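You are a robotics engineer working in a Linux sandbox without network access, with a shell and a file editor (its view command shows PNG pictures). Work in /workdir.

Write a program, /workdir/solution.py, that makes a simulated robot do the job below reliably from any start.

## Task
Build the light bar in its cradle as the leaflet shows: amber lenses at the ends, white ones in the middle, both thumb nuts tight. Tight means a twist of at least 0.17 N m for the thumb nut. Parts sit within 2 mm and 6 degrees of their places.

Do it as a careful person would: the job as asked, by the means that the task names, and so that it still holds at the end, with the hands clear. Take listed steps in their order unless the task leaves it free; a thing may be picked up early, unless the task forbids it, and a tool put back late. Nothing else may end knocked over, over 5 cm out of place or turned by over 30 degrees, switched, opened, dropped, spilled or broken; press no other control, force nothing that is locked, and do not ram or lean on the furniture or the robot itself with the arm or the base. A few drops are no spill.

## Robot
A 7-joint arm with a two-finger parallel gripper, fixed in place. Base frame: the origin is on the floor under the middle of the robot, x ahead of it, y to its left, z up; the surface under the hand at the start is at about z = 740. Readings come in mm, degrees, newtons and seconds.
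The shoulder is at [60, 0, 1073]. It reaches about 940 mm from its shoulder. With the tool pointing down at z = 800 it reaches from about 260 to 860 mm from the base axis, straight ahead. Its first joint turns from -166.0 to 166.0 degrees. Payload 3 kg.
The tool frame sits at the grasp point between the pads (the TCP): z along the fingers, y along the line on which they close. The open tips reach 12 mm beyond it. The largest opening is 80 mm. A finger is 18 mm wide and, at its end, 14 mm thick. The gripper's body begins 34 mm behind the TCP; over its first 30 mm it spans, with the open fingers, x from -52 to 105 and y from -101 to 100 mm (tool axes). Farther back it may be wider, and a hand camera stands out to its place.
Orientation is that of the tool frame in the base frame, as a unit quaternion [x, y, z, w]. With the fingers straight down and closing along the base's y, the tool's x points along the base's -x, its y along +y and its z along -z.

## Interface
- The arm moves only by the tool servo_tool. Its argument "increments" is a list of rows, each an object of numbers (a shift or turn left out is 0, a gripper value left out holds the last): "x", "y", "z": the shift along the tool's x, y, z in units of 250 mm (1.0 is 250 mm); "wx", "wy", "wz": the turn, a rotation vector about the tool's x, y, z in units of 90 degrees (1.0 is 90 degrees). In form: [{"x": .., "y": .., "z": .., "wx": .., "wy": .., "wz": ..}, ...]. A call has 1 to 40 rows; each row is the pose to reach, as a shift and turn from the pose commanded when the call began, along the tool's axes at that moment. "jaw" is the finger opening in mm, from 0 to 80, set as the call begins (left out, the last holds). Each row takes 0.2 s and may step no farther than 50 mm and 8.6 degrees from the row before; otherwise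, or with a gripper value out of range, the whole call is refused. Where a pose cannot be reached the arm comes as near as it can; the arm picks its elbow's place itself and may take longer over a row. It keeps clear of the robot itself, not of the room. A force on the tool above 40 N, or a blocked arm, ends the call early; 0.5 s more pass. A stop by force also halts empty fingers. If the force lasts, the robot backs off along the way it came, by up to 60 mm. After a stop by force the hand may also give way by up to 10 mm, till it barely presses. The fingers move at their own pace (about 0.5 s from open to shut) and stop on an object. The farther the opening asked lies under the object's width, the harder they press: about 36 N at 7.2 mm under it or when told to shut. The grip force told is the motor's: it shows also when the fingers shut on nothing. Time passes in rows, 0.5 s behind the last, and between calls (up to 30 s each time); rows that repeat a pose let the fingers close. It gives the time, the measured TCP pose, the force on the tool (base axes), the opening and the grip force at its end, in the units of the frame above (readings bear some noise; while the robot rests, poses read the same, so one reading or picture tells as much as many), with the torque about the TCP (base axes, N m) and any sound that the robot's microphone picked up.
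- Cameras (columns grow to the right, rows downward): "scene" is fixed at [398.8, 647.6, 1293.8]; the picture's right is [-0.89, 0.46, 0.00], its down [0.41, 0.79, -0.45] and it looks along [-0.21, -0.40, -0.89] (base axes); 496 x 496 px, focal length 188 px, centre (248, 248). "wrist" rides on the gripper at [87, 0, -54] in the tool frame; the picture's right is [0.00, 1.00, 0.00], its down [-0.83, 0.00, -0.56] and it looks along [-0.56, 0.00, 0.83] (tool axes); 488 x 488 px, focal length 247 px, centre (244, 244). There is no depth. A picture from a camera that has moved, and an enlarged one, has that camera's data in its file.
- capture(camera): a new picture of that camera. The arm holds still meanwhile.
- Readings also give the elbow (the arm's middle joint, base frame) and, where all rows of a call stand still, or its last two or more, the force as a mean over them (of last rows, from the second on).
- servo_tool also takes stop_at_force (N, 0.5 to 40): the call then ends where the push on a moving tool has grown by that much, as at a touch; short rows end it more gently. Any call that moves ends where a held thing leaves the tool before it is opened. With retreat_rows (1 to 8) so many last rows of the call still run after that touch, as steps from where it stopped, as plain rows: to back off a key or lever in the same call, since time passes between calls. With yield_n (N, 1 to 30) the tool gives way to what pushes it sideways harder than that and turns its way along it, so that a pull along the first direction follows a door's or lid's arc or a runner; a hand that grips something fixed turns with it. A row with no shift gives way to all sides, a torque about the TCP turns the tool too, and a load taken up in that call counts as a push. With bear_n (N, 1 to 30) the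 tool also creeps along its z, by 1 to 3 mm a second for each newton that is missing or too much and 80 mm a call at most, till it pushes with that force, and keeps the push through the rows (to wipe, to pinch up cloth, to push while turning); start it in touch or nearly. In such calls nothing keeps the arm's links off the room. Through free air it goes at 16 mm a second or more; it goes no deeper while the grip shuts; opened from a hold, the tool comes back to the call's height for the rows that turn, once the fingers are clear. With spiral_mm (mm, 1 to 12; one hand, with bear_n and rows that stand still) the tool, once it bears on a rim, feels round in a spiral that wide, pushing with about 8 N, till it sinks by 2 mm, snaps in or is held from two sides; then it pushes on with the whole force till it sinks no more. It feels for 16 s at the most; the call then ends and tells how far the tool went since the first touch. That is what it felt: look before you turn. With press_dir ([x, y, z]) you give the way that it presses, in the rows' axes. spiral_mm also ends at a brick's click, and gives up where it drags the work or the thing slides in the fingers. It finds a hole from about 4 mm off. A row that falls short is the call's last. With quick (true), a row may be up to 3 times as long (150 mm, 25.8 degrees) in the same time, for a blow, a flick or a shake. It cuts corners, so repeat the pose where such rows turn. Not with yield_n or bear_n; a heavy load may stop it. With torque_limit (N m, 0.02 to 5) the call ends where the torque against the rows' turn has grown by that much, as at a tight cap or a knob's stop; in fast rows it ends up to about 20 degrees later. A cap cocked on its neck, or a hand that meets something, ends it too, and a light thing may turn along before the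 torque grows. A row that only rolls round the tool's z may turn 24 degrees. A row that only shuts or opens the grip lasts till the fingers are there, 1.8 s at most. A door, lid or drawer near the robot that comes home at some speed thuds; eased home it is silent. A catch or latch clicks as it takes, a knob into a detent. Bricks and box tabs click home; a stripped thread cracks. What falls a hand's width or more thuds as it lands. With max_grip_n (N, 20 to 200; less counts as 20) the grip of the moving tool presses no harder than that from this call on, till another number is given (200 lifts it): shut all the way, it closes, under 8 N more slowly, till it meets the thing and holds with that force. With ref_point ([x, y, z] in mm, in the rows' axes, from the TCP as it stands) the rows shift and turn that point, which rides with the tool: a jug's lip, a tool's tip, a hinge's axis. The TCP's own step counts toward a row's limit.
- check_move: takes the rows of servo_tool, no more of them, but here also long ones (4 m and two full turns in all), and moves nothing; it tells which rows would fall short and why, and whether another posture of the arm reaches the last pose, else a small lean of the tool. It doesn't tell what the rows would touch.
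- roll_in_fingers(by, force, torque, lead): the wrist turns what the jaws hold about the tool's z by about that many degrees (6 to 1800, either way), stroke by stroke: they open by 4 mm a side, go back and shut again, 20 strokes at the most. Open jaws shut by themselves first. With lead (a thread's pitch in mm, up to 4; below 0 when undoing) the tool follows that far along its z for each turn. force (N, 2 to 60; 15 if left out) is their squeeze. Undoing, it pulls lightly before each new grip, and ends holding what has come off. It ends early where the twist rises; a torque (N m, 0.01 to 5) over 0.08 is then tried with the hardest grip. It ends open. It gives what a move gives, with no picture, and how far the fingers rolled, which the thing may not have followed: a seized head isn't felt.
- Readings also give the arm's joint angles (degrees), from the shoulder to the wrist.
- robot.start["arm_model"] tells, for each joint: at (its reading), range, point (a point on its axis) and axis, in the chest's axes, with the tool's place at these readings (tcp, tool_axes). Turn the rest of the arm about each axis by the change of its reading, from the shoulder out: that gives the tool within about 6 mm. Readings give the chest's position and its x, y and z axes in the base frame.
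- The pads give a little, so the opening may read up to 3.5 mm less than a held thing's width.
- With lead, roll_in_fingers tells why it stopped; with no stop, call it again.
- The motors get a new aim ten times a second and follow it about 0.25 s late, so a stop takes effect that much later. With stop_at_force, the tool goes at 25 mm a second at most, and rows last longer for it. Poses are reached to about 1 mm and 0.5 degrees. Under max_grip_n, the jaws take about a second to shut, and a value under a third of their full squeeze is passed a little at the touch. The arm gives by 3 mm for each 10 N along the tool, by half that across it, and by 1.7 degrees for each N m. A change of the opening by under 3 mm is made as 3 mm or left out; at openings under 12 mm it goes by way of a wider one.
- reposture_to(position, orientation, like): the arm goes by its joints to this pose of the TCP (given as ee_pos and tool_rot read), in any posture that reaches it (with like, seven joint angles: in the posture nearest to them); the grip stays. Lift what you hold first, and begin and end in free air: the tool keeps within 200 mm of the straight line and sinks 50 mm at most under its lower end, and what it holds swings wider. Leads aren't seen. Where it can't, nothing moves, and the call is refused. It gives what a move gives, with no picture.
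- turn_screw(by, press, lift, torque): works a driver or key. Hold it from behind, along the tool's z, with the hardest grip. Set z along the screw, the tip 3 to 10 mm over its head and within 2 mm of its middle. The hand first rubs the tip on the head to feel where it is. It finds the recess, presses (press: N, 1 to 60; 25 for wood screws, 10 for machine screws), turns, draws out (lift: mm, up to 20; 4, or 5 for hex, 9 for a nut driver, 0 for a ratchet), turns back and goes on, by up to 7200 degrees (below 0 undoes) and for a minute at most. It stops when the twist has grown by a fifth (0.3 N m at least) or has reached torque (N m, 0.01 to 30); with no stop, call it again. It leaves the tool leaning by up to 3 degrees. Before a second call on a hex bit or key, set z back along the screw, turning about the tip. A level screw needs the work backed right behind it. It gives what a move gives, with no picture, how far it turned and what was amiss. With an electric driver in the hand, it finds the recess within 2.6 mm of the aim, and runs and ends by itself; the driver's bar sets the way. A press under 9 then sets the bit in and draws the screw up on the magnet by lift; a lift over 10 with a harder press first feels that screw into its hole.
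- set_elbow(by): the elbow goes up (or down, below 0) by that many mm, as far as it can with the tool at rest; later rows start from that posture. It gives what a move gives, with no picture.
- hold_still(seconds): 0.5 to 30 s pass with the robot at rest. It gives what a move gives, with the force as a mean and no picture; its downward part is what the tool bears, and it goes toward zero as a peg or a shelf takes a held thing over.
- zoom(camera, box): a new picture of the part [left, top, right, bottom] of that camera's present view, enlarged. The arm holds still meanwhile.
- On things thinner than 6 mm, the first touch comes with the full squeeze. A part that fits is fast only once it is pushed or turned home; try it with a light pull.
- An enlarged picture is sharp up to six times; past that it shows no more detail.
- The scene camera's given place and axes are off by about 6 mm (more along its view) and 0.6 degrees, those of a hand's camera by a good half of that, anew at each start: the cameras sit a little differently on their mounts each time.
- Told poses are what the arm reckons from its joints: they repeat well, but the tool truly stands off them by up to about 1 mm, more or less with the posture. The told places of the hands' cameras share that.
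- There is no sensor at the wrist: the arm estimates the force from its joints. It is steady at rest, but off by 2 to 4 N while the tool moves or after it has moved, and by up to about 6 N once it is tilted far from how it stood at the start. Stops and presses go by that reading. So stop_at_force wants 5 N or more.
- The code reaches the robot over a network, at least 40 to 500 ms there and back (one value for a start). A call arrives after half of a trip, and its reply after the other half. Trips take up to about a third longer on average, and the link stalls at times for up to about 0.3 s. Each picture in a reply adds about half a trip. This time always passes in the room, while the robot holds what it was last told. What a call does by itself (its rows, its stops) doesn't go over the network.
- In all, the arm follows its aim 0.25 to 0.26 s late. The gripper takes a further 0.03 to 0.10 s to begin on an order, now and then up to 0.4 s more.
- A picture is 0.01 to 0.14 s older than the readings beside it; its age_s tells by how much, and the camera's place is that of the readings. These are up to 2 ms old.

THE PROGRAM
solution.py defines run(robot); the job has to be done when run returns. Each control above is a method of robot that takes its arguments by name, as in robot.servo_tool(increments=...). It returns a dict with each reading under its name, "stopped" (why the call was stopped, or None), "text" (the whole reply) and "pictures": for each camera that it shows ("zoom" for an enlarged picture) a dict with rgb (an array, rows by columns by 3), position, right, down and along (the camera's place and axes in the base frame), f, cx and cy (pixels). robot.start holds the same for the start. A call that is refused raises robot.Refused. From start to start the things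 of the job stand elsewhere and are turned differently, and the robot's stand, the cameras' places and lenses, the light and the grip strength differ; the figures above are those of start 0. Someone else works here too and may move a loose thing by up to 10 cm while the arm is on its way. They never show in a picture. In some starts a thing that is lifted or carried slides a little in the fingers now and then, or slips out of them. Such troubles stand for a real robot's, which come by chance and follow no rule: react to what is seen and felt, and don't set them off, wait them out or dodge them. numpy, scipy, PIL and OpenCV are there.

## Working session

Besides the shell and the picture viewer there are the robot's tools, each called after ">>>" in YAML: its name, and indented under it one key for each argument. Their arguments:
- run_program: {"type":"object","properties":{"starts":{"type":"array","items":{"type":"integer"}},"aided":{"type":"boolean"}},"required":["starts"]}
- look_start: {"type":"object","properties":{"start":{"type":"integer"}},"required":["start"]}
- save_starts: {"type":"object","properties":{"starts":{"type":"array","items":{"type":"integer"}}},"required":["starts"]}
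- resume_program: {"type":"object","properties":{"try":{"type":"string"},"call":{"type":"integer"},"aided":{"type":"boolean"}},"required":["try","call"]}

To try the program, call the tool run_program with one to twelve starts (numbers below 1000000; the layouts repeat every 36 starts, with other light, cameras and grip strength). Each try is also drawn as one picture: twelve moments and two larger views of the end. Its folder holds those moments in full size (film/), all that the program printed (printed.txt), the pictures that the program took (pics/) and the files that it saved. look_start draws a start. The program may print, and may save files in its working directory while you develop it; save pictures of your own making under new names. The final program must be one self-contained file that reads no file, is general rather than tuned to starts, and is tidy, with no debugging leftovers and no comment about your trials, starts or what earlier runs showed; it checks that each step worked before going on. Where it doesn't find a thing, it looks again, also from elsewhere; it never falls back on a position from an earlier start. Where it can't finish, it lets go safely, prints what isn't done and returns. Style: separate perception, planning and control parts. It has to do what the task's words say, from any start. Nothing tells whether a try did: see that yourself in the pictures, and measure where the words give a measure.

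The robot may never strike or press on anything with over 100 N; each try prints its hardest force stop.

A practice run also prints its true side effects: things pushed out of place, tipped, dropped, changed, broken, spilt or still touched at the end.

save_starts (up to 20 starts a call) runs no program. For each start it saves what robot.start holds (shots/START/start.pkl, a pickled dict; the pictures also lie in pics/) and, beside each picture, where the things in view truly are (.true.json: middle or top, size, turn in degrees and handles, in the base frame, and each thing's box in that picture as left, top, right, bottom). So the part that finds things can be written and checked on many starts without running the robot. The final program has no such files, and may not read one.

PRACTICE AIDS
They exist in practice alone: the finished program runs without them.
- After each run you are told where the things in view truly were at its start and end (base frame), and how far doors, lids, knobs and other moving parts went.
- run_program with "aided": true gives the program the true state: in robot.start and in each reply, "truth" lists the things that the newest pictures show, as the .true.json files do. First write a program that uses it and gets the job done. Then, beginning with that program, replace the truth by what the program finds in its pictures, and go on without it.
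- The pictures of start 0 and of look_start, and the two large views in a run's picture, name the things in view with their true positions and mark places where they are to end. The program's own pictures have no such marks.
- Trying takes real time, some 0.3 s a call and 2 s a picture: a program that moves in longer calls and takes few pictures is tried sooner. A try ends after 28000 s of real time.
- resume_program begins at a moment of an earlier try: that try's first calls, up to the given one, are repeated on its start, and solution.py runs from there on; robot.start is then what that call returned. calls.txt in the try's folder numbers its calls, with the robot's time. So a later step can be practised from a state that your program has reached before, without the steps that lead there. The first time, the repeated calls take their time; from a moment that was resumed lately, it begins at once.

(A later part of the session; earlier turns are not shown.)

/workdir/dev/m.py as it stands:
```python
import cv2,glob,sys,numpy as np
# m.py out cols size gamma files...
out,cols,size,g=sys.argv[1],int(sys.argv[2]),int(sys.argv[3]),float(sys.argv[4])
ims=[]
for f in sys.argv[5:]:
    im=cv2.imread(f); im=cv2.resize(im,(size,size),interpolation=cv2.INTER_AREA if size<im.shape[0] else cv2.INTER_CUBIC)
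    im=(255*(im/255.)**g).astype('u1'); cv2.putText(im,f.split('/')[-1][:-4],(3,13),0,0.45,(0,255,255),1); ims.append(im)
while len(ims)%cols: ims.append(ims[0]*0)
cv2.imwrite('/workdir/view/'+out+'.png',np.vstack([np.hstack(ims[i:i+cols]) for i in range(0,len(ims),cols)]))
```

>>> run_program:
  starts: [0,8,16,21]
  aided: true

```text
start 0: the program ran to its end; ended at 30 s after 25 calls; force stops 0; side effects: none; picture: runs/011_start0/film.png
truly, at the start (base frame, mm): finned heat sink middle [213.0, 392.0, 776.0], turned -39.0 degrees; driver block middle [608.0, 154.0, 753.0], turned -63.0 degrees; square led module middle [158.0, 674.0, 747.0], turned 142.0 degrees; square reflector middle [-10.0, 623.0, 748.0], turned 84.0 degrees; amber lens middle [455.0, 143.0, 746.0], turned -39.0 degrees; square led module middle [95.0, 592.0, 747.0], turned 55.0 degrees; square reflector middle [88.0, 722.0, 748.0], turned 125.0 degrees; white lens middle [531.0, 63.0, 746.0], turned 96.0 degrees; square led module middle [250.0, 795.0, 747.0], turned 16.0 degrees; square reflector middle [47.0, 671.0, 748.0], turned 118.0 degrees; white lens middle [508.0, 197.0, 746.0], turned -77.0 degrees; square led module middle [60.0, 523.0, 747.0], turned -152.0 degrees; square reflector middle [103.0, 838.0, 748.0], turned -53.0 degrees; amber lens middle [710.0, 275.0, 746.0], turned 18.0 degrees; window cover middle [358.0, 585.0, 759.0], turned 133.0 degrees; end block middle [514.0, 423.0, 758.0], turned 106.0 degrees
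truly, at the end (base frame, mm): finned heat sink middle [213.0, 392.0, 776.0], turned -39.0 degrees; driver block middle [608.0, 154.0, 753.0], turned -63.0 degrees; square led module middle [158.0, 674.0, 747.0], turned 142.0 degrees; square reflector middle [-10.0, 623.0, 748.0], turned 84.0 degrees; amber lens middle [455.0, 143.0, 746.0], turned -39.0 degrees; square led module middle [95.0, 592.0, 747.0], turned 55.0 degrees; square reflector middle [88.0, 722.0, 748.0], turned 125.0 degrees; white lens middle [531.0, 63.0, 746.0], turned 96.0 degrees; square led module middle [250.0, 795.0, 747.0], turned 16.0 degrees; square reflector middle [47.0, 671.0, 748.0], turned 118.0 degrees; white lens middle [508.0, 197.0, 746.0], turned -77.0 degrees; square led module middle [60.0, 523.0, 747.0], turned -152.0 degrees; square reflector middle [103.0, 838.0, 748.0], turned -53.0 degrees; amber lens middle [710.0, 275.0, 746.0], turned 18.0 degrees; window cover middle [358.0, 585.0, 759.0], turned 133.0 degrees; end block middle [514.0, 423.0, 758.0], turned 106.0 degrees
True
True
True
True [42.4, -3.1, -4.8, 130.0, -25.4, 53.3, -82.1]
True [54.6, 1.8, 10.4, 122.3, -21.1, 64.7, -59.6]
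True [84.6, 23.0, 1.0, 91.7, -15.7, 79.2, -44.6]
True [97.6, 43.3, 2.0, 58.5, -13.1, 94.4, -34.8]
True
[]
True
19.9

start 8: the program ran to its end; ended at 32 s after 25 calls; force stops 0; side effects: none; picture: runs/011_start8/film.png
truly, at the start (base frame, mm): finned heat sink middle [302.0, -144.0, 776.0], turned -127.0 degrees; driver block middle [119.0, -453.0, 753.0], turned 31.0 degrees; square led module middle [501.0, 13.0, 747.0], turned -139.0 degrees; square reflector middle [523.0, 91.0, 748.0], turned -64.0 degrees; amber lens middle [125.0, -300.0, 746.0], turned 61.0 degrees; square led module middle [586.0, -24.0, 747.0], turned 64.0 degrees; square reflector middle [844.0, -248.0, 748.0], turned 59.0 degrees; white lens middle [55.0, -395.0, 746.0], turned 103.0 degrees; square led module middle [663.0, -61.0, 747.0], turned -143.0 degrees; square reflector middle [654.0, 180.0, 748.0], turned -48.0 degrees; white lens middle [248.0, -365.0, 746.0], turned 135.0 degrees; square led module middle [715.0, 37.0, 747.0], turned -69.0 degrees; square reflector middle [745.0, -267.0, 748.0], turned -100.0 degrees; amber lens middle [373.0, -493.0, 746.0], turned 168.0 degrees; window cover middle [547.0, -277.0, 759.0], turned -147.0 degrees; end block middle [168.0, -419.0, 758.0], turned -115.0 degrees
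truly, at the end (base frame, mm): finned heat sink middle [302.0, -144.0, 776.0], turned -127.0 degrees; driver block middle [119.0, -453.0, 753.0], turned 31.0 degrees; square led module middle [501.0, 13.0, 747.0], turned -139.0 degrees; square reflector middle [523.0, 91.0, 748.0], turned -64.0 degrees; amber lens middle [125.0, -300.0, 746.0], turned 61.0 degrees; square led module middle [586.0, -24.0, 747.0], turned 64.0 degrees; square reflector middle [844.0, -248.0, 748.0], turned 59.0 degrees; white lens middle [55.0, -395.0, 746.0], turned 103.0 degrees; square led module middle [663.0, -61.0, 747.0], turned -143.0 degrees; square reflector middle [654.0, 180.0, 748.0], turned -48.0 degrees; white lens middle [248.0, -365.0, 746.0], turned 135.0 degrees; square led module middle [715.0, 37.0, 747.0], turned -69.0 degrees; square reflector middle [745.0, -267.0, 748.0], turned -100.0 degrees; window cover middle [547.0, -277.0, 759.0], turned -147.0 degrees; end block middle [168.0, -419.0, 758.0], turned -115.0 degrees; thumb nut middle [389.0, -421.0, 746.0], turned -168.0 degrees
True
True
True
True [-62.6, -16.7, -2.3, 145.3, -26.8, 47.6, -92.4]
True [-29.8, -18.2, -0.8, 144.6, -22.9, 60.7, -62.8]
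True [-9.0, 1.6, 4.8, 121.4, -16.2, 71.1, -41.8]
True [10.6, 35.0, 0.4, 72.1, -11.4, 89.7, -32.0]
True
[]
True
20.3

start 16: the program ran to its end; ended at 36 s after 25 calls; force stops 0; side effects: none; picture: runs/011_start16/film.png
truly, at the start (base frame, mm): finned heat sink middle [457.0, -47.0, 776.0], turned 94.0 degrees; driver block middle [477.0, -294.0, 753.0], turned -63.0 degrees; square led module middle [550.0, 301.0, 747.0], turned -117.0 degrees; square reflector middle [518.0, 517.0, 748.0], turned 66.0 degrees; amber lens middle [604.0, -352.0, 746.0], turned -155.0 degrees; square led module middle [429.0, 199.0, 747.0], turned -48.0 degrees; square reflector middle [401.0, 481.0, 748.0], turned 172.0 degrees; white lens middle [415.0, -384.0, 746.0], turned -93.0 degrees; square led module middle [442.0, 334.0, 747.0], turned -134.0 degrees; square reflector middle [640.0, 320.0, 748.0], turned -7.0 degrees; white lens middle [577.0, -232.0, 746.0], turned -47.0 degrees; square led module middle [509.0, 397.0, 747.0], turned -170.0 degrees; square reflector middle [762.0, 388.0, 748.0], turned -68.0 degrees; amber lens middle [655.0, -278.0, 746.0], turned 37.0 degrees; window cover middle [695.0, 106.0, 759.0], turned -76.0 degrees; end block middle [866.0, -236.0, 758.0], turned -82.0 degrees
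truly, at the end (base frame, mm): finned heat sink middle [457.0, -47.0, 776.0], turned 94.0 degrees; driver block middle [477.0, -294.0, 753.0], turned -63.0 degrees; square led module middle [550.0, 301.0, 747.0], turned -117.0 degrees; square reflector middle [518.0, 517.0, 748.0], turned 66.0 degrees; amber lens middle [604.0, -352.0, 746.0], turned -155.0 degrees; square led module middle [429.0, 199.0, 747.0], turned -48.0 degrees; square reflector middle [401.0, 481.0, 748.0], turned 172.0 degrees; white lens middle [415.0, -384.0, 746.0], turned -93.0 degrees; square led module middle [442.0, 334.0, 747.0], turned -134.0 degrees; square reflector middle [640.0, 320.0, 748.0], turned -7.0 degrees; white lens middle [577.0, -232.0, 746.0], turned -47.0 degrees; square led module middle [509.0, 397.0, 747.0], turned -170.0 degrees; amber lens middle [655.0, -278.0, 746.0], turned 37.0 degrees; window cover middle [695.0, 106.0, 759.0], turned -76.0 degrees; end block middle [866.0, -236.0, 758.0], turned -82.0 degrees; end block middle [640.0, -175.0, 758.0], turned 89.0 degrees
True
True
True
True [-23.9, 5.1, 0.2, 121.1, -24.7, 48.4, -98.2]
True [-9.7, -1.9, 12.0, 127.8, -23.5, 57.1, -74.3]
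True [25.9, 8.8, 1.6, 112.6, -19.1, 69.0, -53.9]
True [43.7, 37.0, 2.1, 69.5, -15.1, 88.1, -41.8]
True
[]
True
19.8

start 21: the program ran to its end; ended at 26 s after 25 calls; force stops 0; side effects: none; picture: runs/011_start21/film.png
truly, at the start (base frame, mm): finned heat sink middle [373.0, 92.0, 776.0], turned 89.0 degrees; driver block middle [320.0, -324.0, 753.0], turned 154.0 degrees; square led module middle [503.0, 309.0, 747.0], turned 120.0 degrees; square reflector middle [302.0, 276.0, 748.0], turned 89.0 degrees; amber lens middle [550.0, -409.0, 746.0], turned -85.0 degrees; square led module middle [269.0, 5.0, 747.0], turned 179.0 degrees; square reflector middle [494.0, 383.0, 748.0], turned -89.0 degrees; white lens middle [321.0, -413.0, 746.0], turned -13.0 degrees; square led module middle [356.0, 373.0, 747.0], turned -167.0 degrees; square reflector middle [565.0, 225.0, 748.0], turned -11.0 degrees; white lens middle [366.0, -213.0, 746.0], turned -69.0 degrees; square led module middle [666.0, 333.0, 747.0], turned -69.0 degrees; square reflector middle [470.0, 223.0, 748.0], turned 116.0 degrees; amber lens middle [556.0, -240.0, 746.0], turned 148.0 degrees; window cover middle [637.0, -16.0, 759.0], turned 94.0 degrees; end block middle [349.0, -121.0, 758.0], turned 152.0 degrees
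truly, at the end (base frame, mm): finned heat sink middle [373.0, 92.0, 776.0], turned 89.0 degrees; driver block middle [320.0, -324.0, 753.0], turned 154.0 degrees; square led module middle [503.0, 309.0, 747.0], turned 120.0 degrees; square reflector middle [302.0, 276.0, 748.0], turned 89.0 degrees; amber lens middle [550.0, -409.0, 746.0], turned -85.0 degrees; square led module middle [269.0, 5.0, 747.0], turned 179.0 degrees; square reflector middle [494.0, 383.0, 748.0], turned -89.0 degrees; white lens middle [321.0, -413.0, 746.0], turned -13.0 degrees; square led module middle [356.0, 373.0, 747.0], turned -167.0 degrees; white lens middle [366.0, -213.0, 746.0], turned -69.0 degrees; square led module middle [666.0, 333.0, 747.0], turned -69.0 degrees; square reflector middle [470.0, 223.0, 748.0], turned 116.0 degrees; amber lens middle [556.0, -240.0, 746.0], turned 148.0 degrees; window cover middle [637.0, -16.0, 759.0], turned 94.0 degrees; end block middle [349.0, -121.0, 758.0], turned 152.0 degrees; end block middle [409.0, -310.0, 758.0], turned -106.0 degrees
True
True
True
True [-24.9, -6.1, -1.6, 134.9, -25.5, 44.9, -99.6]
True [3.4, -13.7, 0.3, 140.8, -24.0, 56.6, -72.3]
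True [26.4, -0.4, 5.5, 124.2, -18.1, 68.0, -49.5]
True [47.1, 27.7, 3.4, 84.2, -14.3, 84.1, -36.1]
True
[]
True
19.9
```

```bash
cd /workdir; ls runs | tail -4; python3 dev/m.py a 8 240 0.9 $(for d in $(ls -d runs/* | tail -4); do ls $d/pics/*.png | tail -15 | sed -n '4,11p'; done)
```

```text
011_start0
011_start16
011_start21
011_start8
```

View /workdir/view/a.png

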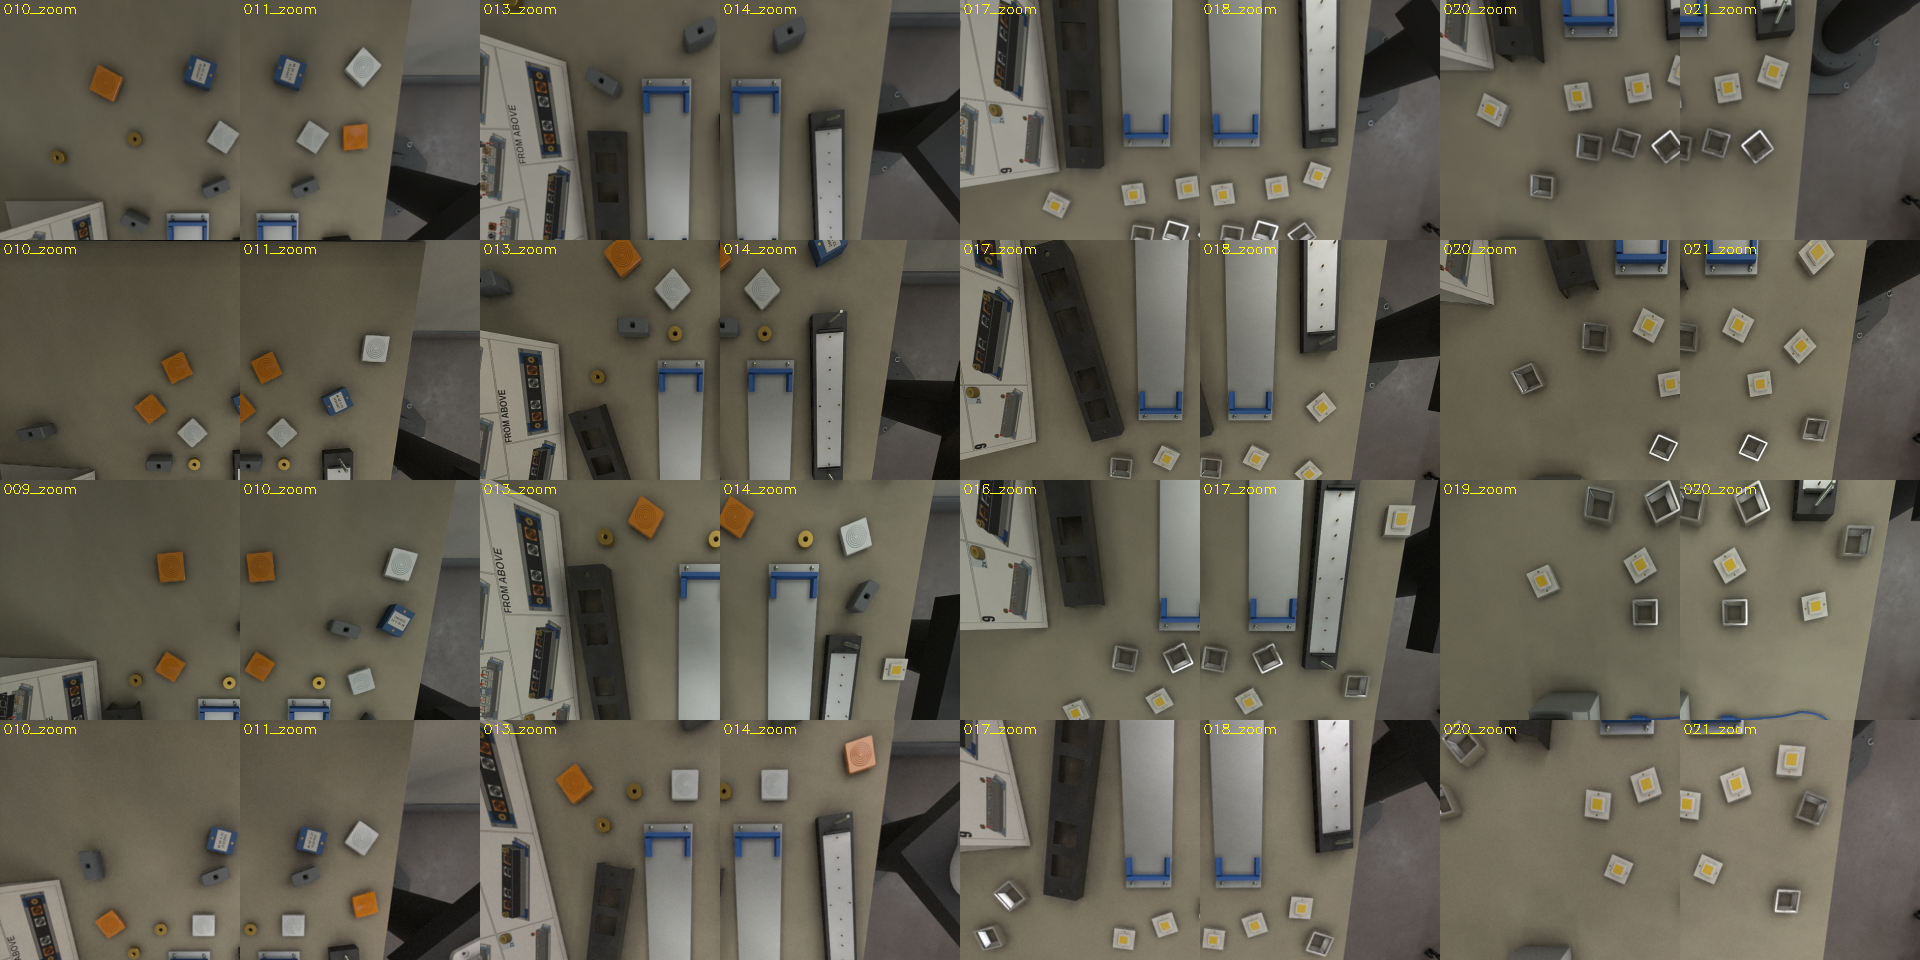

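```bash
cd /workdir && ls -la . src dev runs && cat src/00_head.py src/10_shape.py src/20_parts.py
```

```text
.:
total 68
drwxr-xr-x  9 agent agent  4096 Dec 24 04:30 .
drwxr-xr-x 22 root  root   4096 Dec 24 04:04 ..
drwxr-xr-x  2 agent agent  4096 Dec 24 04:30 dev
drwxr-xr-x  2 agent agent  4096 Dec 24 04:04 pics
drwxr-xr-x 14 agent agent  4096 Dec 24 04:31 runs
drwxr-xr-x 38 agent agent  4096 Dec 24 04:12 shots
-rw-r--r--  1 agent agent 24768 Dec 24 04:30 solution.py
drwxr-xr-x  2 agent agent  4096 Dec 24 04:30 src
drwxr-xr-x  3 agent agent  4096 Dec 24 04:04 start0
drwxr-xr-x  2 agent agent  4096 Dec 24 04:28 view

dev:
total 68
drwxr-xr-x 2 agent agent 4096 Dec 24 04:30 .
drwxr-xr-x 9 agent agent 4096 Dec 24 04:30 ..
-rw-r--r-- 1 agent agent 3782 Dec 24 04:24 base.py
-rw-r--r-- 1 agent agent 1214 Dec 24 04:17 e1.py
-rw-r--r-- 1 agent agent 1216 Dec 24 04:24 e2.py
-rw-r--r-- 1 agent agent  313 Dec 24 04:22 e3.py
-rw-r--r-- 1 agent agent 1127 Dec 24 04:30 e4.py
-rw-r--r-- 1 agent agent 1318 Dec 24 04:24 g1.py
-rw-r--r-- 1 agent agent 1963 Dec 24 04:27 g2.py
-rw-r--r-- 1 agent agent 4140 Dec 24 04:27 g3.py
-rw-r--r-- 1 agent agent 2103 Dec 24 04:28 g4.py
-rw-r--r-- 1 agent agent 2459 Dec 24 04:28 g5.py
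-rw-r--r-- 1 agent agent 3891 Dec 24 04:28 geo.py
-rw-r--r-- 1 agent agent  576 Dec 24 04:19 m.py
-rw-r--r-- 1 agent agent  777 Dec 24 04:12 mont.py
-rw-r--r-- 1 agent agent 1283 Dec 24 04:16 stat.py

runs:
total 56
drwxr-xr-x 14 agent agent 4096 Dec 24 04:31 .
drwxr-xr-x  9 agent agent 4096 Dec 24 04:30 ..
drwxr-xr-x  3 agent agent 4096 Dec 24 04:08 002_start1
drwxr-xr-x  4 agent agent 4096 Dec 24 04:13 004_start1
drwxr-xr-x  4 agent agent 4096 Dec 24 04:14 005_start1
drwxr-xr-x  4 agent agent 4096 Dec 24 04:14 006_start1
drwxr-xr-x  4 agent agent 4096 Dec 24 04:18 007_start2
drwxr-xr-x  4 agent agent 4096 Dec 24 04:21 008_start2
drwxr-xr-x  3 agent agent 4096 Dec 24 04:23 009_start2
drwxr-xr-x  4 agent agent 4096 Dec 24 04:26 010_start2
drwxr-xr-x  4 agent agent 4096 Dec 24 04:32 011_start0
drwxr-xr-x  4 agent agent 4096 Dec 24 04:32 011_start16
drwxr-xr-x  4 agent agent 4096 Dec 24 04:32 011_start21
drwxr-xr-x  4 agent agent 4096 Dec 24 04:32 011_start8

src:
total 44
drwxr-xr-x 2 agent agent 4096 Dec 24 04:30 .
drwxr-xr-x 9 agent agent 4096 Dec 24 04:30 ..
-rw-r--r-- 1 agent agent 2090 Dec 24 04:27 00_head.py
-rw-r--r-- 1 agent agent 4292 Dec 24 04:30 10_shape.py
-rw-r--r-- 1 agent agent 5446 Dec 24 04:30 20_parts.py
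-rw-r--r-- 1 agent agent 5609 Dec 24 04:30 30_match.py
-rw-r--r-- 1 agent agent 3507 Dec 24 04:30 50_kin.py
-rw-r--r-- 1 agent agent 2697 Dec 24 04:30 70_arm.py
"""Build the four-spot light bar in its cradle.

Units are mm, degrees and newtons. A pose is a 4 x 4 matrix. A part's frame sits in the
middle of its underside, with x along the finished bar and z up.
"""
import itertools
from dataclasses import dataclass, field

import cv2
import numpy as np
from scipy import ndimage
from scipy.spatial.transform import Rotation

TABLE_Z = 740.0


class Trouble(Exception):
    """A step did not work; it may be tried again."""


# ======================================================================================
# Geometry
# ======================================================================================

def rotation(vector):
    """Rotation matrix of a rotation vector in degrees."""
    return cv2.Rodrigues(np.radians(np.asarray(vector, float)))[0]


def pose(x=0.0, y=0.0, z=0.0, roll=0.0, pitch=0.0, yaw=0.0):
    """Pose from a shift and a rotation vector."""
    result = np.eye(4)
    result[:3, :3] = rotation([roll, pitch, yaw])
    result[:3, 3] = x, y, z
    return result


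def twist(frame):
    """The six numbers from which pose() would build this frame."""
    return np.r_[frame[:3, 3], Rotation.from_matrix(frame[:3, :3]).as_rotvec(degrees=True)]


def inverse(frame):
    return np.linalg.inv(frame)


def transform(frame, points):
    return np.asarray(points, float) @ frame[:3, :3].T + frame[:3, 3]


def wrap(angle, period=360.0):
    return (angle + period / 2) % period - period / 2


def heading(frame):
    """Turn about the vertical, read from the y axis so that it suits parts and the tool."""
    return float(np.degrees(np.arctan2(-frame[0, 1], frame[1, 1])))


def lean(frame):
    """Angle between the frame's z axis and straight up."""
    return float(np.degrees(np.arccos(np.clip(frame[2, 2], -1, 1))))


def gap(first, second):
    """Level distance between two frames."""
    return float(np.linalg.norm(first[:2, 3] - second[:2, 3]))


def raised(frame, height):
    return pose(z=height) @ frame


def unit(vectors):
    return vectors / (np.linalg.norm(vectors, axis=-1, keepdims=True) + 1e-12)


class Shape:
    """What a camera can see of a body: short edge pieces, round sides, and opaque faces."""

    def __init__(self, piece=9.0):
        self.piece = piece
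        self.edges = np.zeros((0, 2, 3))
        self.faces = np.zeros((0, 4, 3))
        self.rods = []

    def line(self, start, end, margin=1.0):
        start, end = np.array(start, float), np.array(end, float)
        length = np.linalg.norm(end - start)
        if length >= 2 * margin + 2:
            count = max(1, round((length - 2 * margin) / self.piece))
            stops = np.linspace(margin, length - margin, count + 1)
            points = start + np.outer(stops / length, end - start)
            self.edges = np.r_[self.edges, np.stack([points[:-1], points[1:]], 1)]
        return self

    def loft(self, *rings, rounded=0.0):
        """Join level rectangles; rounded corners show no edge."""
        loops = ring_corners(rings)
        for loop, side in itertools.product(loops, range(4)):
            self.line(loop[side - 1], loop[side], 1.0 + rounded)
        if not rounded:
            for start, end in zip(loops[:-1].reshape(-1, 3), loops[1:].reshape(-1, 3)):
                if start[2] != end[2]:
                    self.line(start, end)
        return self._skin(loops)

    def hide(self, *rings):
        """Like loft, but with no edges to look for."""
        return self._skin(ring_corners(rings))

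    def solid(self, *rings, rounded=0.0):
        """A loft that is closed at both ends."""
        return self.loft(*rings, rounded=rounded).panel(rings[0]).panel(rings[-1])

    def panel(self, outline):
        self.faces = np.r_[self.faces, ring_corners([outline])]
        return self

    def circle(self, radius, z, x=0.0, y=0.0, count=8):
        angles = np.arange(count) * 2 * np.pi / count
        outward = np.c_[np.cos(angles), np.sin(angles), 0 * angles]
        along = np.cross([0, 0, 1], outward) * np.sqrt(0.14 * radius)
        middles = outward * (radius - 0.02) + [x, y, z]
        self.edges = np.r_[self.edges, np.stack([middles - along, middles + along], 1)]
        return self

    def rod(self, radius, bottom, top, x=0.0, y=0.0):
        self.rods.append((radius, bottom, top, x, y))
        angles = np.arange(12) * np.pi / 6
        loop = 0.97 * radius * np.c_[np.cos(angles), np.sin(angles), 0 * angles]
        return self._skin(np.array([loop + [x, y, bottom], loop + [x, y, top]]))

    def _skin(self, loops):
        turned = np.roll(loops, 1, axis=1)
        quads = np.stack([loops[:-1], turned[:-1], turned[1:], loops[1:]], 2)
        self.faces = np.r_[self.faces, quads.reshape(-1, 4, 3)]
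        return self

    def edges_from(self, eye):
        """All edge pieces, with the outlines of the round sides as seen from this point."""
        outlines = Shape(self.piece)
        for radius, bottom, top, x, y in self.rods:
            towards = np.arctan2(eye[1] - y, eye[0] - x)
            distance = np.hypot(eye[0] - x, eye[1] - y)
            for side in (-1, 1) if distance > 2 * radius else ():
                angle = towards + side * np.arccos(radius / distance)
                foot = x + radius * np.cos(angle), y + radius * np.sin(angle)
                outlines.line((*foot, bottom), (*foot, top))
        return np.r_[self.edges, outlines.edges]


def ring(half_x, half_y, z, x=0.0):
    """A level rectangle as (x0, x1, y0, y1, z)."""
    return x - half_x, x + half_x, -half_y, half_y, z


def ring_corners(rings):
    return np.array([[(x0, y0, z), (x1, y0, z), (x1, y1, z), (x0, y1, z)]
                     for x0, x1, y0, y1, z in rings], float)


def hidden(points, eye, faces):
    """Which of the points have one of the (flat, convex) faces between them and the eye."""
    if not len(faces):
        return np.zeros(len(points), bool)
    rays, corners = points - eye, faces - eye
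    normals = unit(np.cross(corners[:, 2] - corners[:, 0], corners[:, 3] - corners[:, 1]))
    depths = np.einsum("fk,fk->f", normals, corners[:, 0])
    behind = (rays @ normals.T - depths) * np.sign(depths) > 0.05
    walls = np.cross(corners, np.roll(corners, -1, axis=1)) * np.sign(depths)[:, None, None]
    inside = (rays @ walls.reshape(-1, 3).T).reshape(len(points), len(faces), 4).min(2) > 0
    return (behind & inside).any(1)


# ======================================================================================
# The kit
# ======================================================================================

STUD_X = 137.0
SPOTS_X = (-97.0, -45.0, 45.0, 97.0)
CRADLE_FLOOR = 6.0
STUD_TOP = 73.0
ENDS = (-1, 1)


def cradle_shape():
    shape = Shape(17).solid(ring(174.6, 41.6, 0), ring(174.6, 41.6, 6))
    for end in ENDS:
        wall, lip, back, nose = end * 150.4, end * 153.9, end * 160.4, end * 120.4
        shape.solid((wall, back, -38.4, 38.4, 6), (wall, back, -38.4, 38.4, 13),
                    (lip, back, -38.4, 38.4, 18))
        for side in ENDS:
            shape.solid((nose, wall, side * 28.4, side * 38.4, 6),
                        (nose, wall, side * 28.4, side * 38.4, 13),
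                        (nose, wall, side * 31.9, side * 38.4, 18))
    return shape


def sink_shape():
    shape = Shape(14).solid(ring(150, 28, 0), ring(150, 28, 23.5), rounded=1)
    shape.loft(ring(119, 22, 24), rounded=1)
    for end in ENDS:
        shape.rod(2.95, 27, 61, end * STUD_X).rod(2.95, 62, 72, end * STUD_X)
        shape.circle(2.0, STUD_TOP, end * STUD_X)
    return shape


def driver_shape():
    shape = Shape().solid(ring(18, 22, 0), ring(18, 22, 26)).loft(ring(15, 11, 26.1))
    return shape.circle(1.8, 26.1, y=17).circle(1.8, 26.1, y=-17)


def module_shape():
    shape = Shape().solid(ring(20, 20, 0), ring(20, 20, 10)).loft(ring(8, 8, 14.1))
    return shape.panel(ring(12, 12, 12.5)).circle(1.8, 10.1, x=16).circle(1.8, 10.1, x=-16)


def reflector_shape():
    profile = (21, 0), (21, 17), (18.5, 17), (17.5, 16), (17.5, 11.5), (12.3, 3), (12.3, 0.1)
    return Shape().loft(*(ring(half, half, z) for half, z in profile), rounded=2)


def lens_shape():
    shape = Shape().solid(ring(21, 21, 4.9), ring(21, 21, 12.2), ring(20.2, 20.2, 13), rounded=2)
    return shape.circle(16.4, 13, count=16).circle(14.9, 13, count=12)


def block_shape():
    shape = Shape(7).solid(ring(11, 24, 1), ring(11, 24, 33), ring(10, 22, 35), rounded=3.5)
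    return shape.loft(ring(5, 5, 35), rounded=1)


def cover_shape():
    shape = Shape(14).loft(ring(150, 28, 37)).panel(ring(150, 28, 37))
    for x in SPOTS_X:
        shape.loft(ring(18, 18, 37, x))
    for end in ENDS:
        shape.circle(3.7, 37, end * STUD_X).line((-150, end * 28, 0), (150, end * 28, 0))
    return shape.hide(ring(150, 28, 0), ring(150, 28, 37))


def nut_shape():
    shape = Shape(5).rod(11.95, 0, 11.5).circle(11.95, 0.5, count=24)
    return shape.circle(11.45, 12, count=24).circle(4.4, 12, count=12)


@dataclass(frozen=True, eq=False)
class Kind:
    """A sort of part. Patches are (colour, x, y, half x, half y) on its top, later ones on top."""
    name: str
    shape: Shape
    size: tuple
    symmetry: float
    grip_z: float
    patches: tuple


CRADLE = Kind("cradle", cradle_shape(), (350, 84, 18), 180, 0, (
    ("neutral", 0, 0, 110, 34), *(("blue", end * 155, 0, 4, 36) for end in ENDS),
    *(("blue", end * 136, side * 33.5, 14, 4) for end in ENDS for side in ENDS)))
SINK = Kind("heat sink", sink_shape(), (300, 56, 24), 180, 16, (
    ("black", 0, 0, 149, 27), (None, 0, 0, 121, 23), ("white", 0, 0, 117, 20)))
DRIVER = Kind("driver block", driver_shape(), (36, 44, 26), 180, 18, (
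    ("blue", 0, 0, 17, 21), (None, 0, 0, 17, 13), ("neutral", 0, 0, 13, 9)))
MODULE = Kind("LED module", module_shape(), (40, 40, 14), 180, 11.4, (
    ("white", 0, 0, 18, 18), (None, 0, 0, 10, 10), ("yellow", 0, 0, 6, 6)))
REFLECTOR = Kind("reflector", reflector_shape(), (42, 42, 17), 90, 12.4, (
    ("plain", 0, 0, 30, 30), (None, 0, 0, 25, 25), ("busy", 0, 0, 21, 21),
    (None, 0, 0, 16, 16), ("dull", 0, 0, 7, 7)))
AMBER_LENS = Kind("amber lens", lens_shape(), (42, 42, 13), 90, 15.2, (
    ("dull", 0, 0, 29, 29), (None, 0, 0, 24, 24), ("amber", 0, 0, 20, 20)))
WHITE_LENS = Kind("white lens", lens_shape(), (42, 42, 13), 90, 15.2, (
    ("dim", 0, 0, 29, 29), (None, 0, 0, 24, 24), ("white", 0, 0, 20, 20),
    ("neutral", 0, 0, 7, 7)))
BLOCK = Kind("end block", block_shape(), (22, 48, 35), 180, 26, (
    ("grey", 0, 0, 10, 22), (None, 0, 0, 6, 6), ("black", 0, 0, 2, 2)))
COVER = Kind("window cover", cover_shape(), (300, 56, 37), 180, 31, (
    ("black", 0, 0, 149, 27), *((None, x, 0, 19, 19) for x in SPOTS_X)))
NUT = Kind("thumb nut", nut_shape(), (24, 24, 12), 15, 11.2, (
    ("dull", 0, 0, 20, 20), (None, 0, 0, 15, 15), ("yellow", 0, 0, 8, 8), (None, 0, 0, 4, 4)))
LOOSE_KINDS = SINK, DRIVER, MODULE, REFLECTOR, AMBER_LENS, WHITE_LENS, BLOCK, COVER, NUT

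TIP_REACH = 9.4


def hand_shape(opening):
    """The fingers and the palm in the tool frame; only the pads' edges are looked for."""
    shape = Shape(5).hide(ring(20, 100, -35), ring(32, 100, -100))
    for side in ENDS:
        inner, seam, outer = (side * (opening / 2 + depth) for depth in (0, 9.45, 14.4))
        near, far = side * (opening / 2 + 1), side * (opening / 2 + 8)
        for x, z in (8.8, TIP_REACH), (8.8, -5.6), (-8.8, -5.6):
            shape.line((x, near, z), (x, far, z))
        for y in seam, outer:
            shape.line((8.8, y, TIP_REACH), (8.8, y, -5.6))
        shape.hide((-9.5, 9.5, inner, outer + side, 10.2), (-9.5, 9.5, inner, outer + side, -6.3))
        knuckle = side * (opening / 2 + 28)
        shape.hide((-10, 10, near, outer + 3 * side, -5), (-11, 11, far, knuckle, -22),
                   (-11, 11, far, knuckle, -45))
    return shape
```

```bash
cd /workdir && cat src/30_match.py src/50_kin.py src/70_arm.py dev/e4.py
```

```text
# ======================================================================================
# Perception
# ======================================================================================

TOLD_MOUNT = pose(86.65, 0, -52.75, pitch=-34.23) @ pose(yaw=90)


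class Picture:
    """A picture with its camera. For the wrist camera, mount is its true pose on the tool."""

    def __init__(self, data, mount=None, opening=None):
        self.rgb = np.asarray(data["rgb"], np.float32)
        self.focal = data["f"]
        self.centre = np.array([data["cx"], data["cy"]]) - 0.5
        self.camera = pose(*data["position"])
        axes = np.c_[data["right"], data["down"], data["along"]]
        self.camera[:3, :3] = Rotation.from_matrix(axes).as_matrix()
        self.screen = np.zeros((0, 4, 3))
        self.opening = opening
        if mount is not None:
            self.tool = self.camera @ inverse(TOLD_MOUNT)
            self.screen = transform(self.tool, hand_shape(opening).faces)
            self.remount(mount)

    def remount(self, mount):
        self.camera = self.tool @ mount

    @property
    def eye(self):
        return self.camera[:3, 3]

    def project(self, points):
        local = (points - self.eye) @ self.camera[:3, :3]
        return self.centre + self.focal * local[..., :2] / np.maximum(local[..., 2:], 1e-3)

    def shows(self, points, faces=()):
        """Which points are inside the picture and hidden by neither the hand nor the faces."""
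        pixels = self.project(points)
        inside = ((pixels > 2) & (pixels < np.array(self.rgb.shape[1::-1]) - 3)).all(1)
        return inside & ~hidden(points, self.eye, np.concatenate([self.screen, *faces]))

    def sample(self, pixels):
        flat = pixels.reshape(-1, pixels.shape[-2], 2).astype(np.float32)
        values = cv2.remap(self.rgb, flat, None, cv2.INTER_LINEAR, borderMode=cv2.BORDER_REPLICATE)
        return values.reshape(*pixels.shape[:-1], 3)


@dataclass
class Match:
    """A fitted pose, the share of the visible edge pieces that were found, and its certainty."""
    pose: np.ndarray
    support: float = 0.0
    pieces: int = 0
    information: np.ndarray = field(default_factory=lambda: np.zeros((6, 6)))


def scan_edges(picture, ends, normals, reach):
    """For each piece and each offset across it: the nearest edge's offset and its clearness."""
    offsets = np.arange(-reach, reach + 1.0)
    along = ends[:, :1] + np.linspace(0, 1, 16)[:, None] * (ends[:, 1:] - ends[:, :1])
    profiles = picture.sample(along[:, :, None] + offsets[:, None] * normals[:, None, None]).mean(1)
    slope = np.linalg.norm(ndimage.gaussian_filter1d(profiles, 0.9, axis=1, order=1), axis=2)
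    before, after = np.roll(slope, 1, axis=1), np.roll(slope, -1, axis=1)
    noise = np.clip(3.5 * np.percentile(slope, 25), 0.8, 2.5)
    peaks = (slope > before) & (slope >= after) & (slope > noise)
    peaks &= slope > 0.3 * ndimage.maximum_filter1d(slope, 7, axis=1)
    peaks[:, [0, -1]] = False
    places = offsets + 0.5 * (before - after) / np.minimum(before - 2 * slope + after, -1e-6)
    nearest = ndimage.distance_transform_edt(~peaks, (1e4, 1), False, True)[1]
    clearness = peaks * slope ** 2 / (slope ** 2 + 2 * noise ** 2)
    return np.take_along_axis(places, nearest, 1), np.take_along_axis(clearness, nearest, 1)


def match_once(picture, shape, start, prior, spread, scatter, faces):
    """Slide the projected edges onto those of the picture, from many starts near this pose."""
    edges = shape.edges_from(transform(inverse(start), picture.eye))
    placed = transform(start, edges)
    seen = picture.shows(placed.reshape(-1, 3), [transform(start, shape.faces), *faces])
    ends = picture.project(placed)
    keep = seen.reshape(-1, 2).all(1) & (np.linalg.norm(ends[:, 1] - ends[:, 0], axis=1) > 0.7)
    if keep.sum() < 6:
        return Match(start)
    edges, ends = edges[keep], ends[keep]
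    normals = unit(ends[:, 1] - ends[:, 0]) @ np.array([[0, 1], [-1, 0]])
    nudged = [picture.project(transform(start @ pose(*step), edges)) for step in 0.01 * np.eye(6)]
    jacobian = 100 * np.einsum("pnk,nk->np", (np.array(nudged) - ends).mean(2), normals)
    reach = int(np.clip(2.5 * scatter * np.linalg.norm(jacobian * spread, axis=1).max(), 3, 70)) + 5
    places, clearness = scan_edges(picture, ends, normals, reach)

    rows, pull, stiffness = np.arange(len(edges)), twist(inverse(start) @ prior), 1 / spread ** 2
    steps = np.random.default_rng(0).normal(size=(250 if scatter else 1, 6)) * spread * scatter
    steps[0] = 0
    for width in 4, 3, 2, 1.5, 1, 1, 0.8, 0.8:
        shifts = steps @ jacobian.T
        columns = np.clip(np.rint(shifts).astype(int) + reach, 0, 2 * reach)
        found = places[rows, columns]
        weights = clearness[rows, columns] * np.exp(-0.5 * ((found - shifts) / width) ** 2)
        information = (weights[:, None] * jacobian.T) @ jacobian
        wanted = (weights * found) @ jacobian + stiffness * pull
        steps = np.linalg.solve(information + np.diag(stiffness), wanted[..., None])[..., 0]
    best = np.argmax(weights.sum(1) - 0.3 * ((steps - pull) ** 2) @ stiffness)
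    return Match(start @ pose(*steps[best]), weights[best].mean(), len(edges), information[best])


def match(picture, shape, guess, spread, faces=()):
    """Fit a shape to a picture. Spread is the doubt in the guess, along and about its axes."""
    result = Match(guess)
    for scatter in 1.0, 0.4, 0.0:
        result = match_once(picture, shape, result.pose, guess, np.array(spread, float),
                            scatter, faces)
    return result


# ======================================================================================
# Planning
# ======================================================================================

def tool_pose(position, yaw, tilt=0.0):
    """The tool pointing down. At yaw 0 the camera is on the -x side; tilt lifts the camera."""
    return pose(*position, yaw=yaw) @ pose(pitch=180 + tilt)


def tool_tilt(tool):
    return float(np.degrees(np.arctan2(tool[2, 0], -tool[2, 2])))


class Kinematics:
    """The arm's own model, used to choose postures that stay clear of the joint limits."""

    def __init__(self, start):
        model = start["arm_model"]
        chest = pose(*start["chest position"])
        chest[:3, :3] = np.transpose(start["chest axes"])
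        self.zero = np.array(model["at"], float)
        self.low, self.high = np.array(model["range"], float).T
        self.points = transform(chest, model["point"])
        self.axes = np.array(model["axis"]) @ chest[:3, :3].T
        tool = pose(*model["tcp"])
        tool[:3, :3] = np.transpose(model["tool_axes"])
        self.tool = chest @ tool
        self.shoulder = self.points[0]

    def polar(self, frame):
        """Distance and bearing from the shoulder, seen from above."""
        x, y = frame[:2, 3] - self.shoulder[:2]
        return float(np.hypot(x, y)), float(np.degrees(np.arctan2(y, x)))

    def place(self, distance, bearing, z):
        x, y, _ = self.shoulder + rotation([0, 0, bearing])[:, 0] * distance
        return np.array([x, y, z])

    def wrist_turn(self, tool):
        """Roughly what the last joint reads at this pose."""
        middle = (self.low[6] + self.high[6]) / 2
        return middle + wrap(self.polar(tool)[1] - heading(tool) - middle)

    def forward(self, joints):
        moved, points, axes = np.eye(4), [], []
        for point, axis, angle in zip(self.points, self.axes, joints - self.zero):
            points.append(transform(moved, point))
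            axes.append(moved[:3, :3] @ axis)
            moved[:3, :3] = moved[:3, :3] @ rotation(axis * angle)
            moved[:3, 3] = points[-1] - moved[:3, :3] @ point
        return moved @ self.tool, np.array(points), np.array(axes)

    def posture(self, tool, swings=(0, 15, -15, 30, -30)):
        """Joint angles for a pose, with the elbow as upright as may be; None if out of reach."""
        margin = np.array([3, 3, 3, 1, 3, 3, 4])
        for swing in swings:
            joints = self._solve(tool, swing)
            if joints is None:
                return None
            if (joints > self.low + margin).all() and (joints < self.high - margin).all():
                return joints if joints[3] > 34 else None
        return None

    def _solve(self, tool, swing):
        joints = np.array([self.polar(tool)[1] - swing, 25, swing, 120, 0, 35,
                           self.wrist_turn(tool)])
        free = [0, 1, 3, 4, 5, 6]
        for _ in range(30):
            reached, points, axes = self.forward(joints)
            turn = cv2.Rodrigues(tool[:3, :3] @ reached[:3, :3].T)[0].ravel()
            error = np.r_[tool[:3, 3] - reached[:3, 3], 300 * turn]
            if np.linalg.norm(error) < 0.3:
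                return joints
            jacobian = np.c_[np.cross(axes, reached[:3, 3] - points), 300 * axes][free].T
            step = np.linalg.solve(jacobian.T @ jacobian + 25 * np.eye(6), jacobian.T @ error)
            joints[free] += np.degrees(step) * min(1, 0.35 / abs(step).max())
        return None


# ======================================================================================
# Control
# ======================================================================================

class Arm:
    """Moves the tool. Every move is reckoned from the newest reading."""

    def __init__(self, robot, kinematics):
        self.robot, self.kinematics = robot, kinematics
        self.reading = robot.start

    @property
    def tool(self):
        frame = pose(*self.reading["ee_pos"])
        frame[:3, :3] = Rotation.from_quat(self.reading["tool_rot"]).as_matrix()
        return frame

    @property
    def opening(self):
        return self.reading["gripper_width"]

    def _note(self, reading):
        """Keep a reply; true if the move ran to its end."""
        self.reading = reading
        return not reading["stopped"] and "out of reach" not in reading["text"]

    def _rows(self, poses):
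        origin, scale = inverse(self.tool), np.repeat([250.0, 90.0], 3)
        names = "x", "y", "z", "wx", "wy", "wz"
        return [dict(zip(names, (twist(origin @ aim) / scale).tolist())) for aim in poses]

    def follow(self, waypoints, step=40.0, rest=0, **options):
        """Go straight through the waypoints; false if the arm was stopped or fell short."""
        poses = subdivide([self.tool, *waypoints], step, 7.5)
        poses += poses[-1:] * rest
        for first in range(0, len(poses), 22):
            rows = self._rows(poses[first:first + 22])
            if not self._note(self.robot.servo_tool(increments=rows, **options)):
                return False
        return True

    def jaws(self, opening, rows=3):
        self._note(self.robot.servo_tool(increments=[{"z": 0.0}] * rows, jaw=float(opening)))

    def swing(self, goal):
        """Go by the joints, which also brings the elbow back upright."""
        joints = self.kinematics.posture(goal)
        if joints is None:
            return False
        try:
            return self._note(self.robot.reposture_to(
                position=goal[:3, 3].tolist(), like=joints.tolist(),
                orientation=Rotation.from_matrix(goal[:3, :3]).as_quat().tolist()))
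        except self.robot.Refused:
            return False


def subdivide(waypoints, step, turn):
    """Poses along straight lines through the waypoints, leaving out the first."""
    poses = []
    for start, end in zip(waypoints, waypoints[1:]):
        change = twist(inverse(start) @ end)
        parts = max(np.linalg.norm(change[:3]) / step, np.linalg.norm(change[3:]) / turn)
        count = max(1, int(np.ceil(parts)))
        poses += [start @ pose(*change * (index + 1) / count) for index in range(count)]
    return poses

def run(robot):
    K=Kinematics(robot.start); a=Arm(robot,K); T=robot.start['truth']
    r,az=K.polar(a.tool); p=a.tool[:3,3].copy(); p[2]=1040
    for d in (-90,0,90):
        print(a.swing(tool_pose(p,az+d,0))); robot.capture(camera='wrist')
    hs=[t for t in T if 'sink' in t['name']][0]; cv=[t for t in T if 'cover' in t['name']][0]
    c=(np.array(hs['centre'])+cv['centre'])/2; az=K.polar(pose(*c))[1]
    n=45*round((az+wrap(hs['yaw']+90-az,180))/45); F=pose(c[0],c[1],0,yaw=n+90)
    for x in (-300,-60,180,420):
        r,b=K.polar(F@pose(x)); print(a.swing(tool_pose(K.place(min(r,700),b,1030),n+90,20)),a.reading['joint angles'])
        robot.zoom(camera='wrist',box=[0,10,300,310]); robot.zoom(camera='wrist',box=[188,10,488,310])
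    print(a.swing(tool_pose([c[0],c[1],900],n,0))); r=robot.capture(camera='wrist'); print([t for t in r['truth'] if 'leaf' in t['name']])
    print(a.swing(tool_pose(transform(F,[-60,0,880]),n+90,0))); robot.zoom(camera='wrist',box=[64,0,424,360])
    robot.zoom(camera='wrist',box=[54,108,434,488]); a.jaws(20); robot.zoom(camera='wrist',box=[144,240,344,440]); print(a.opening)
```

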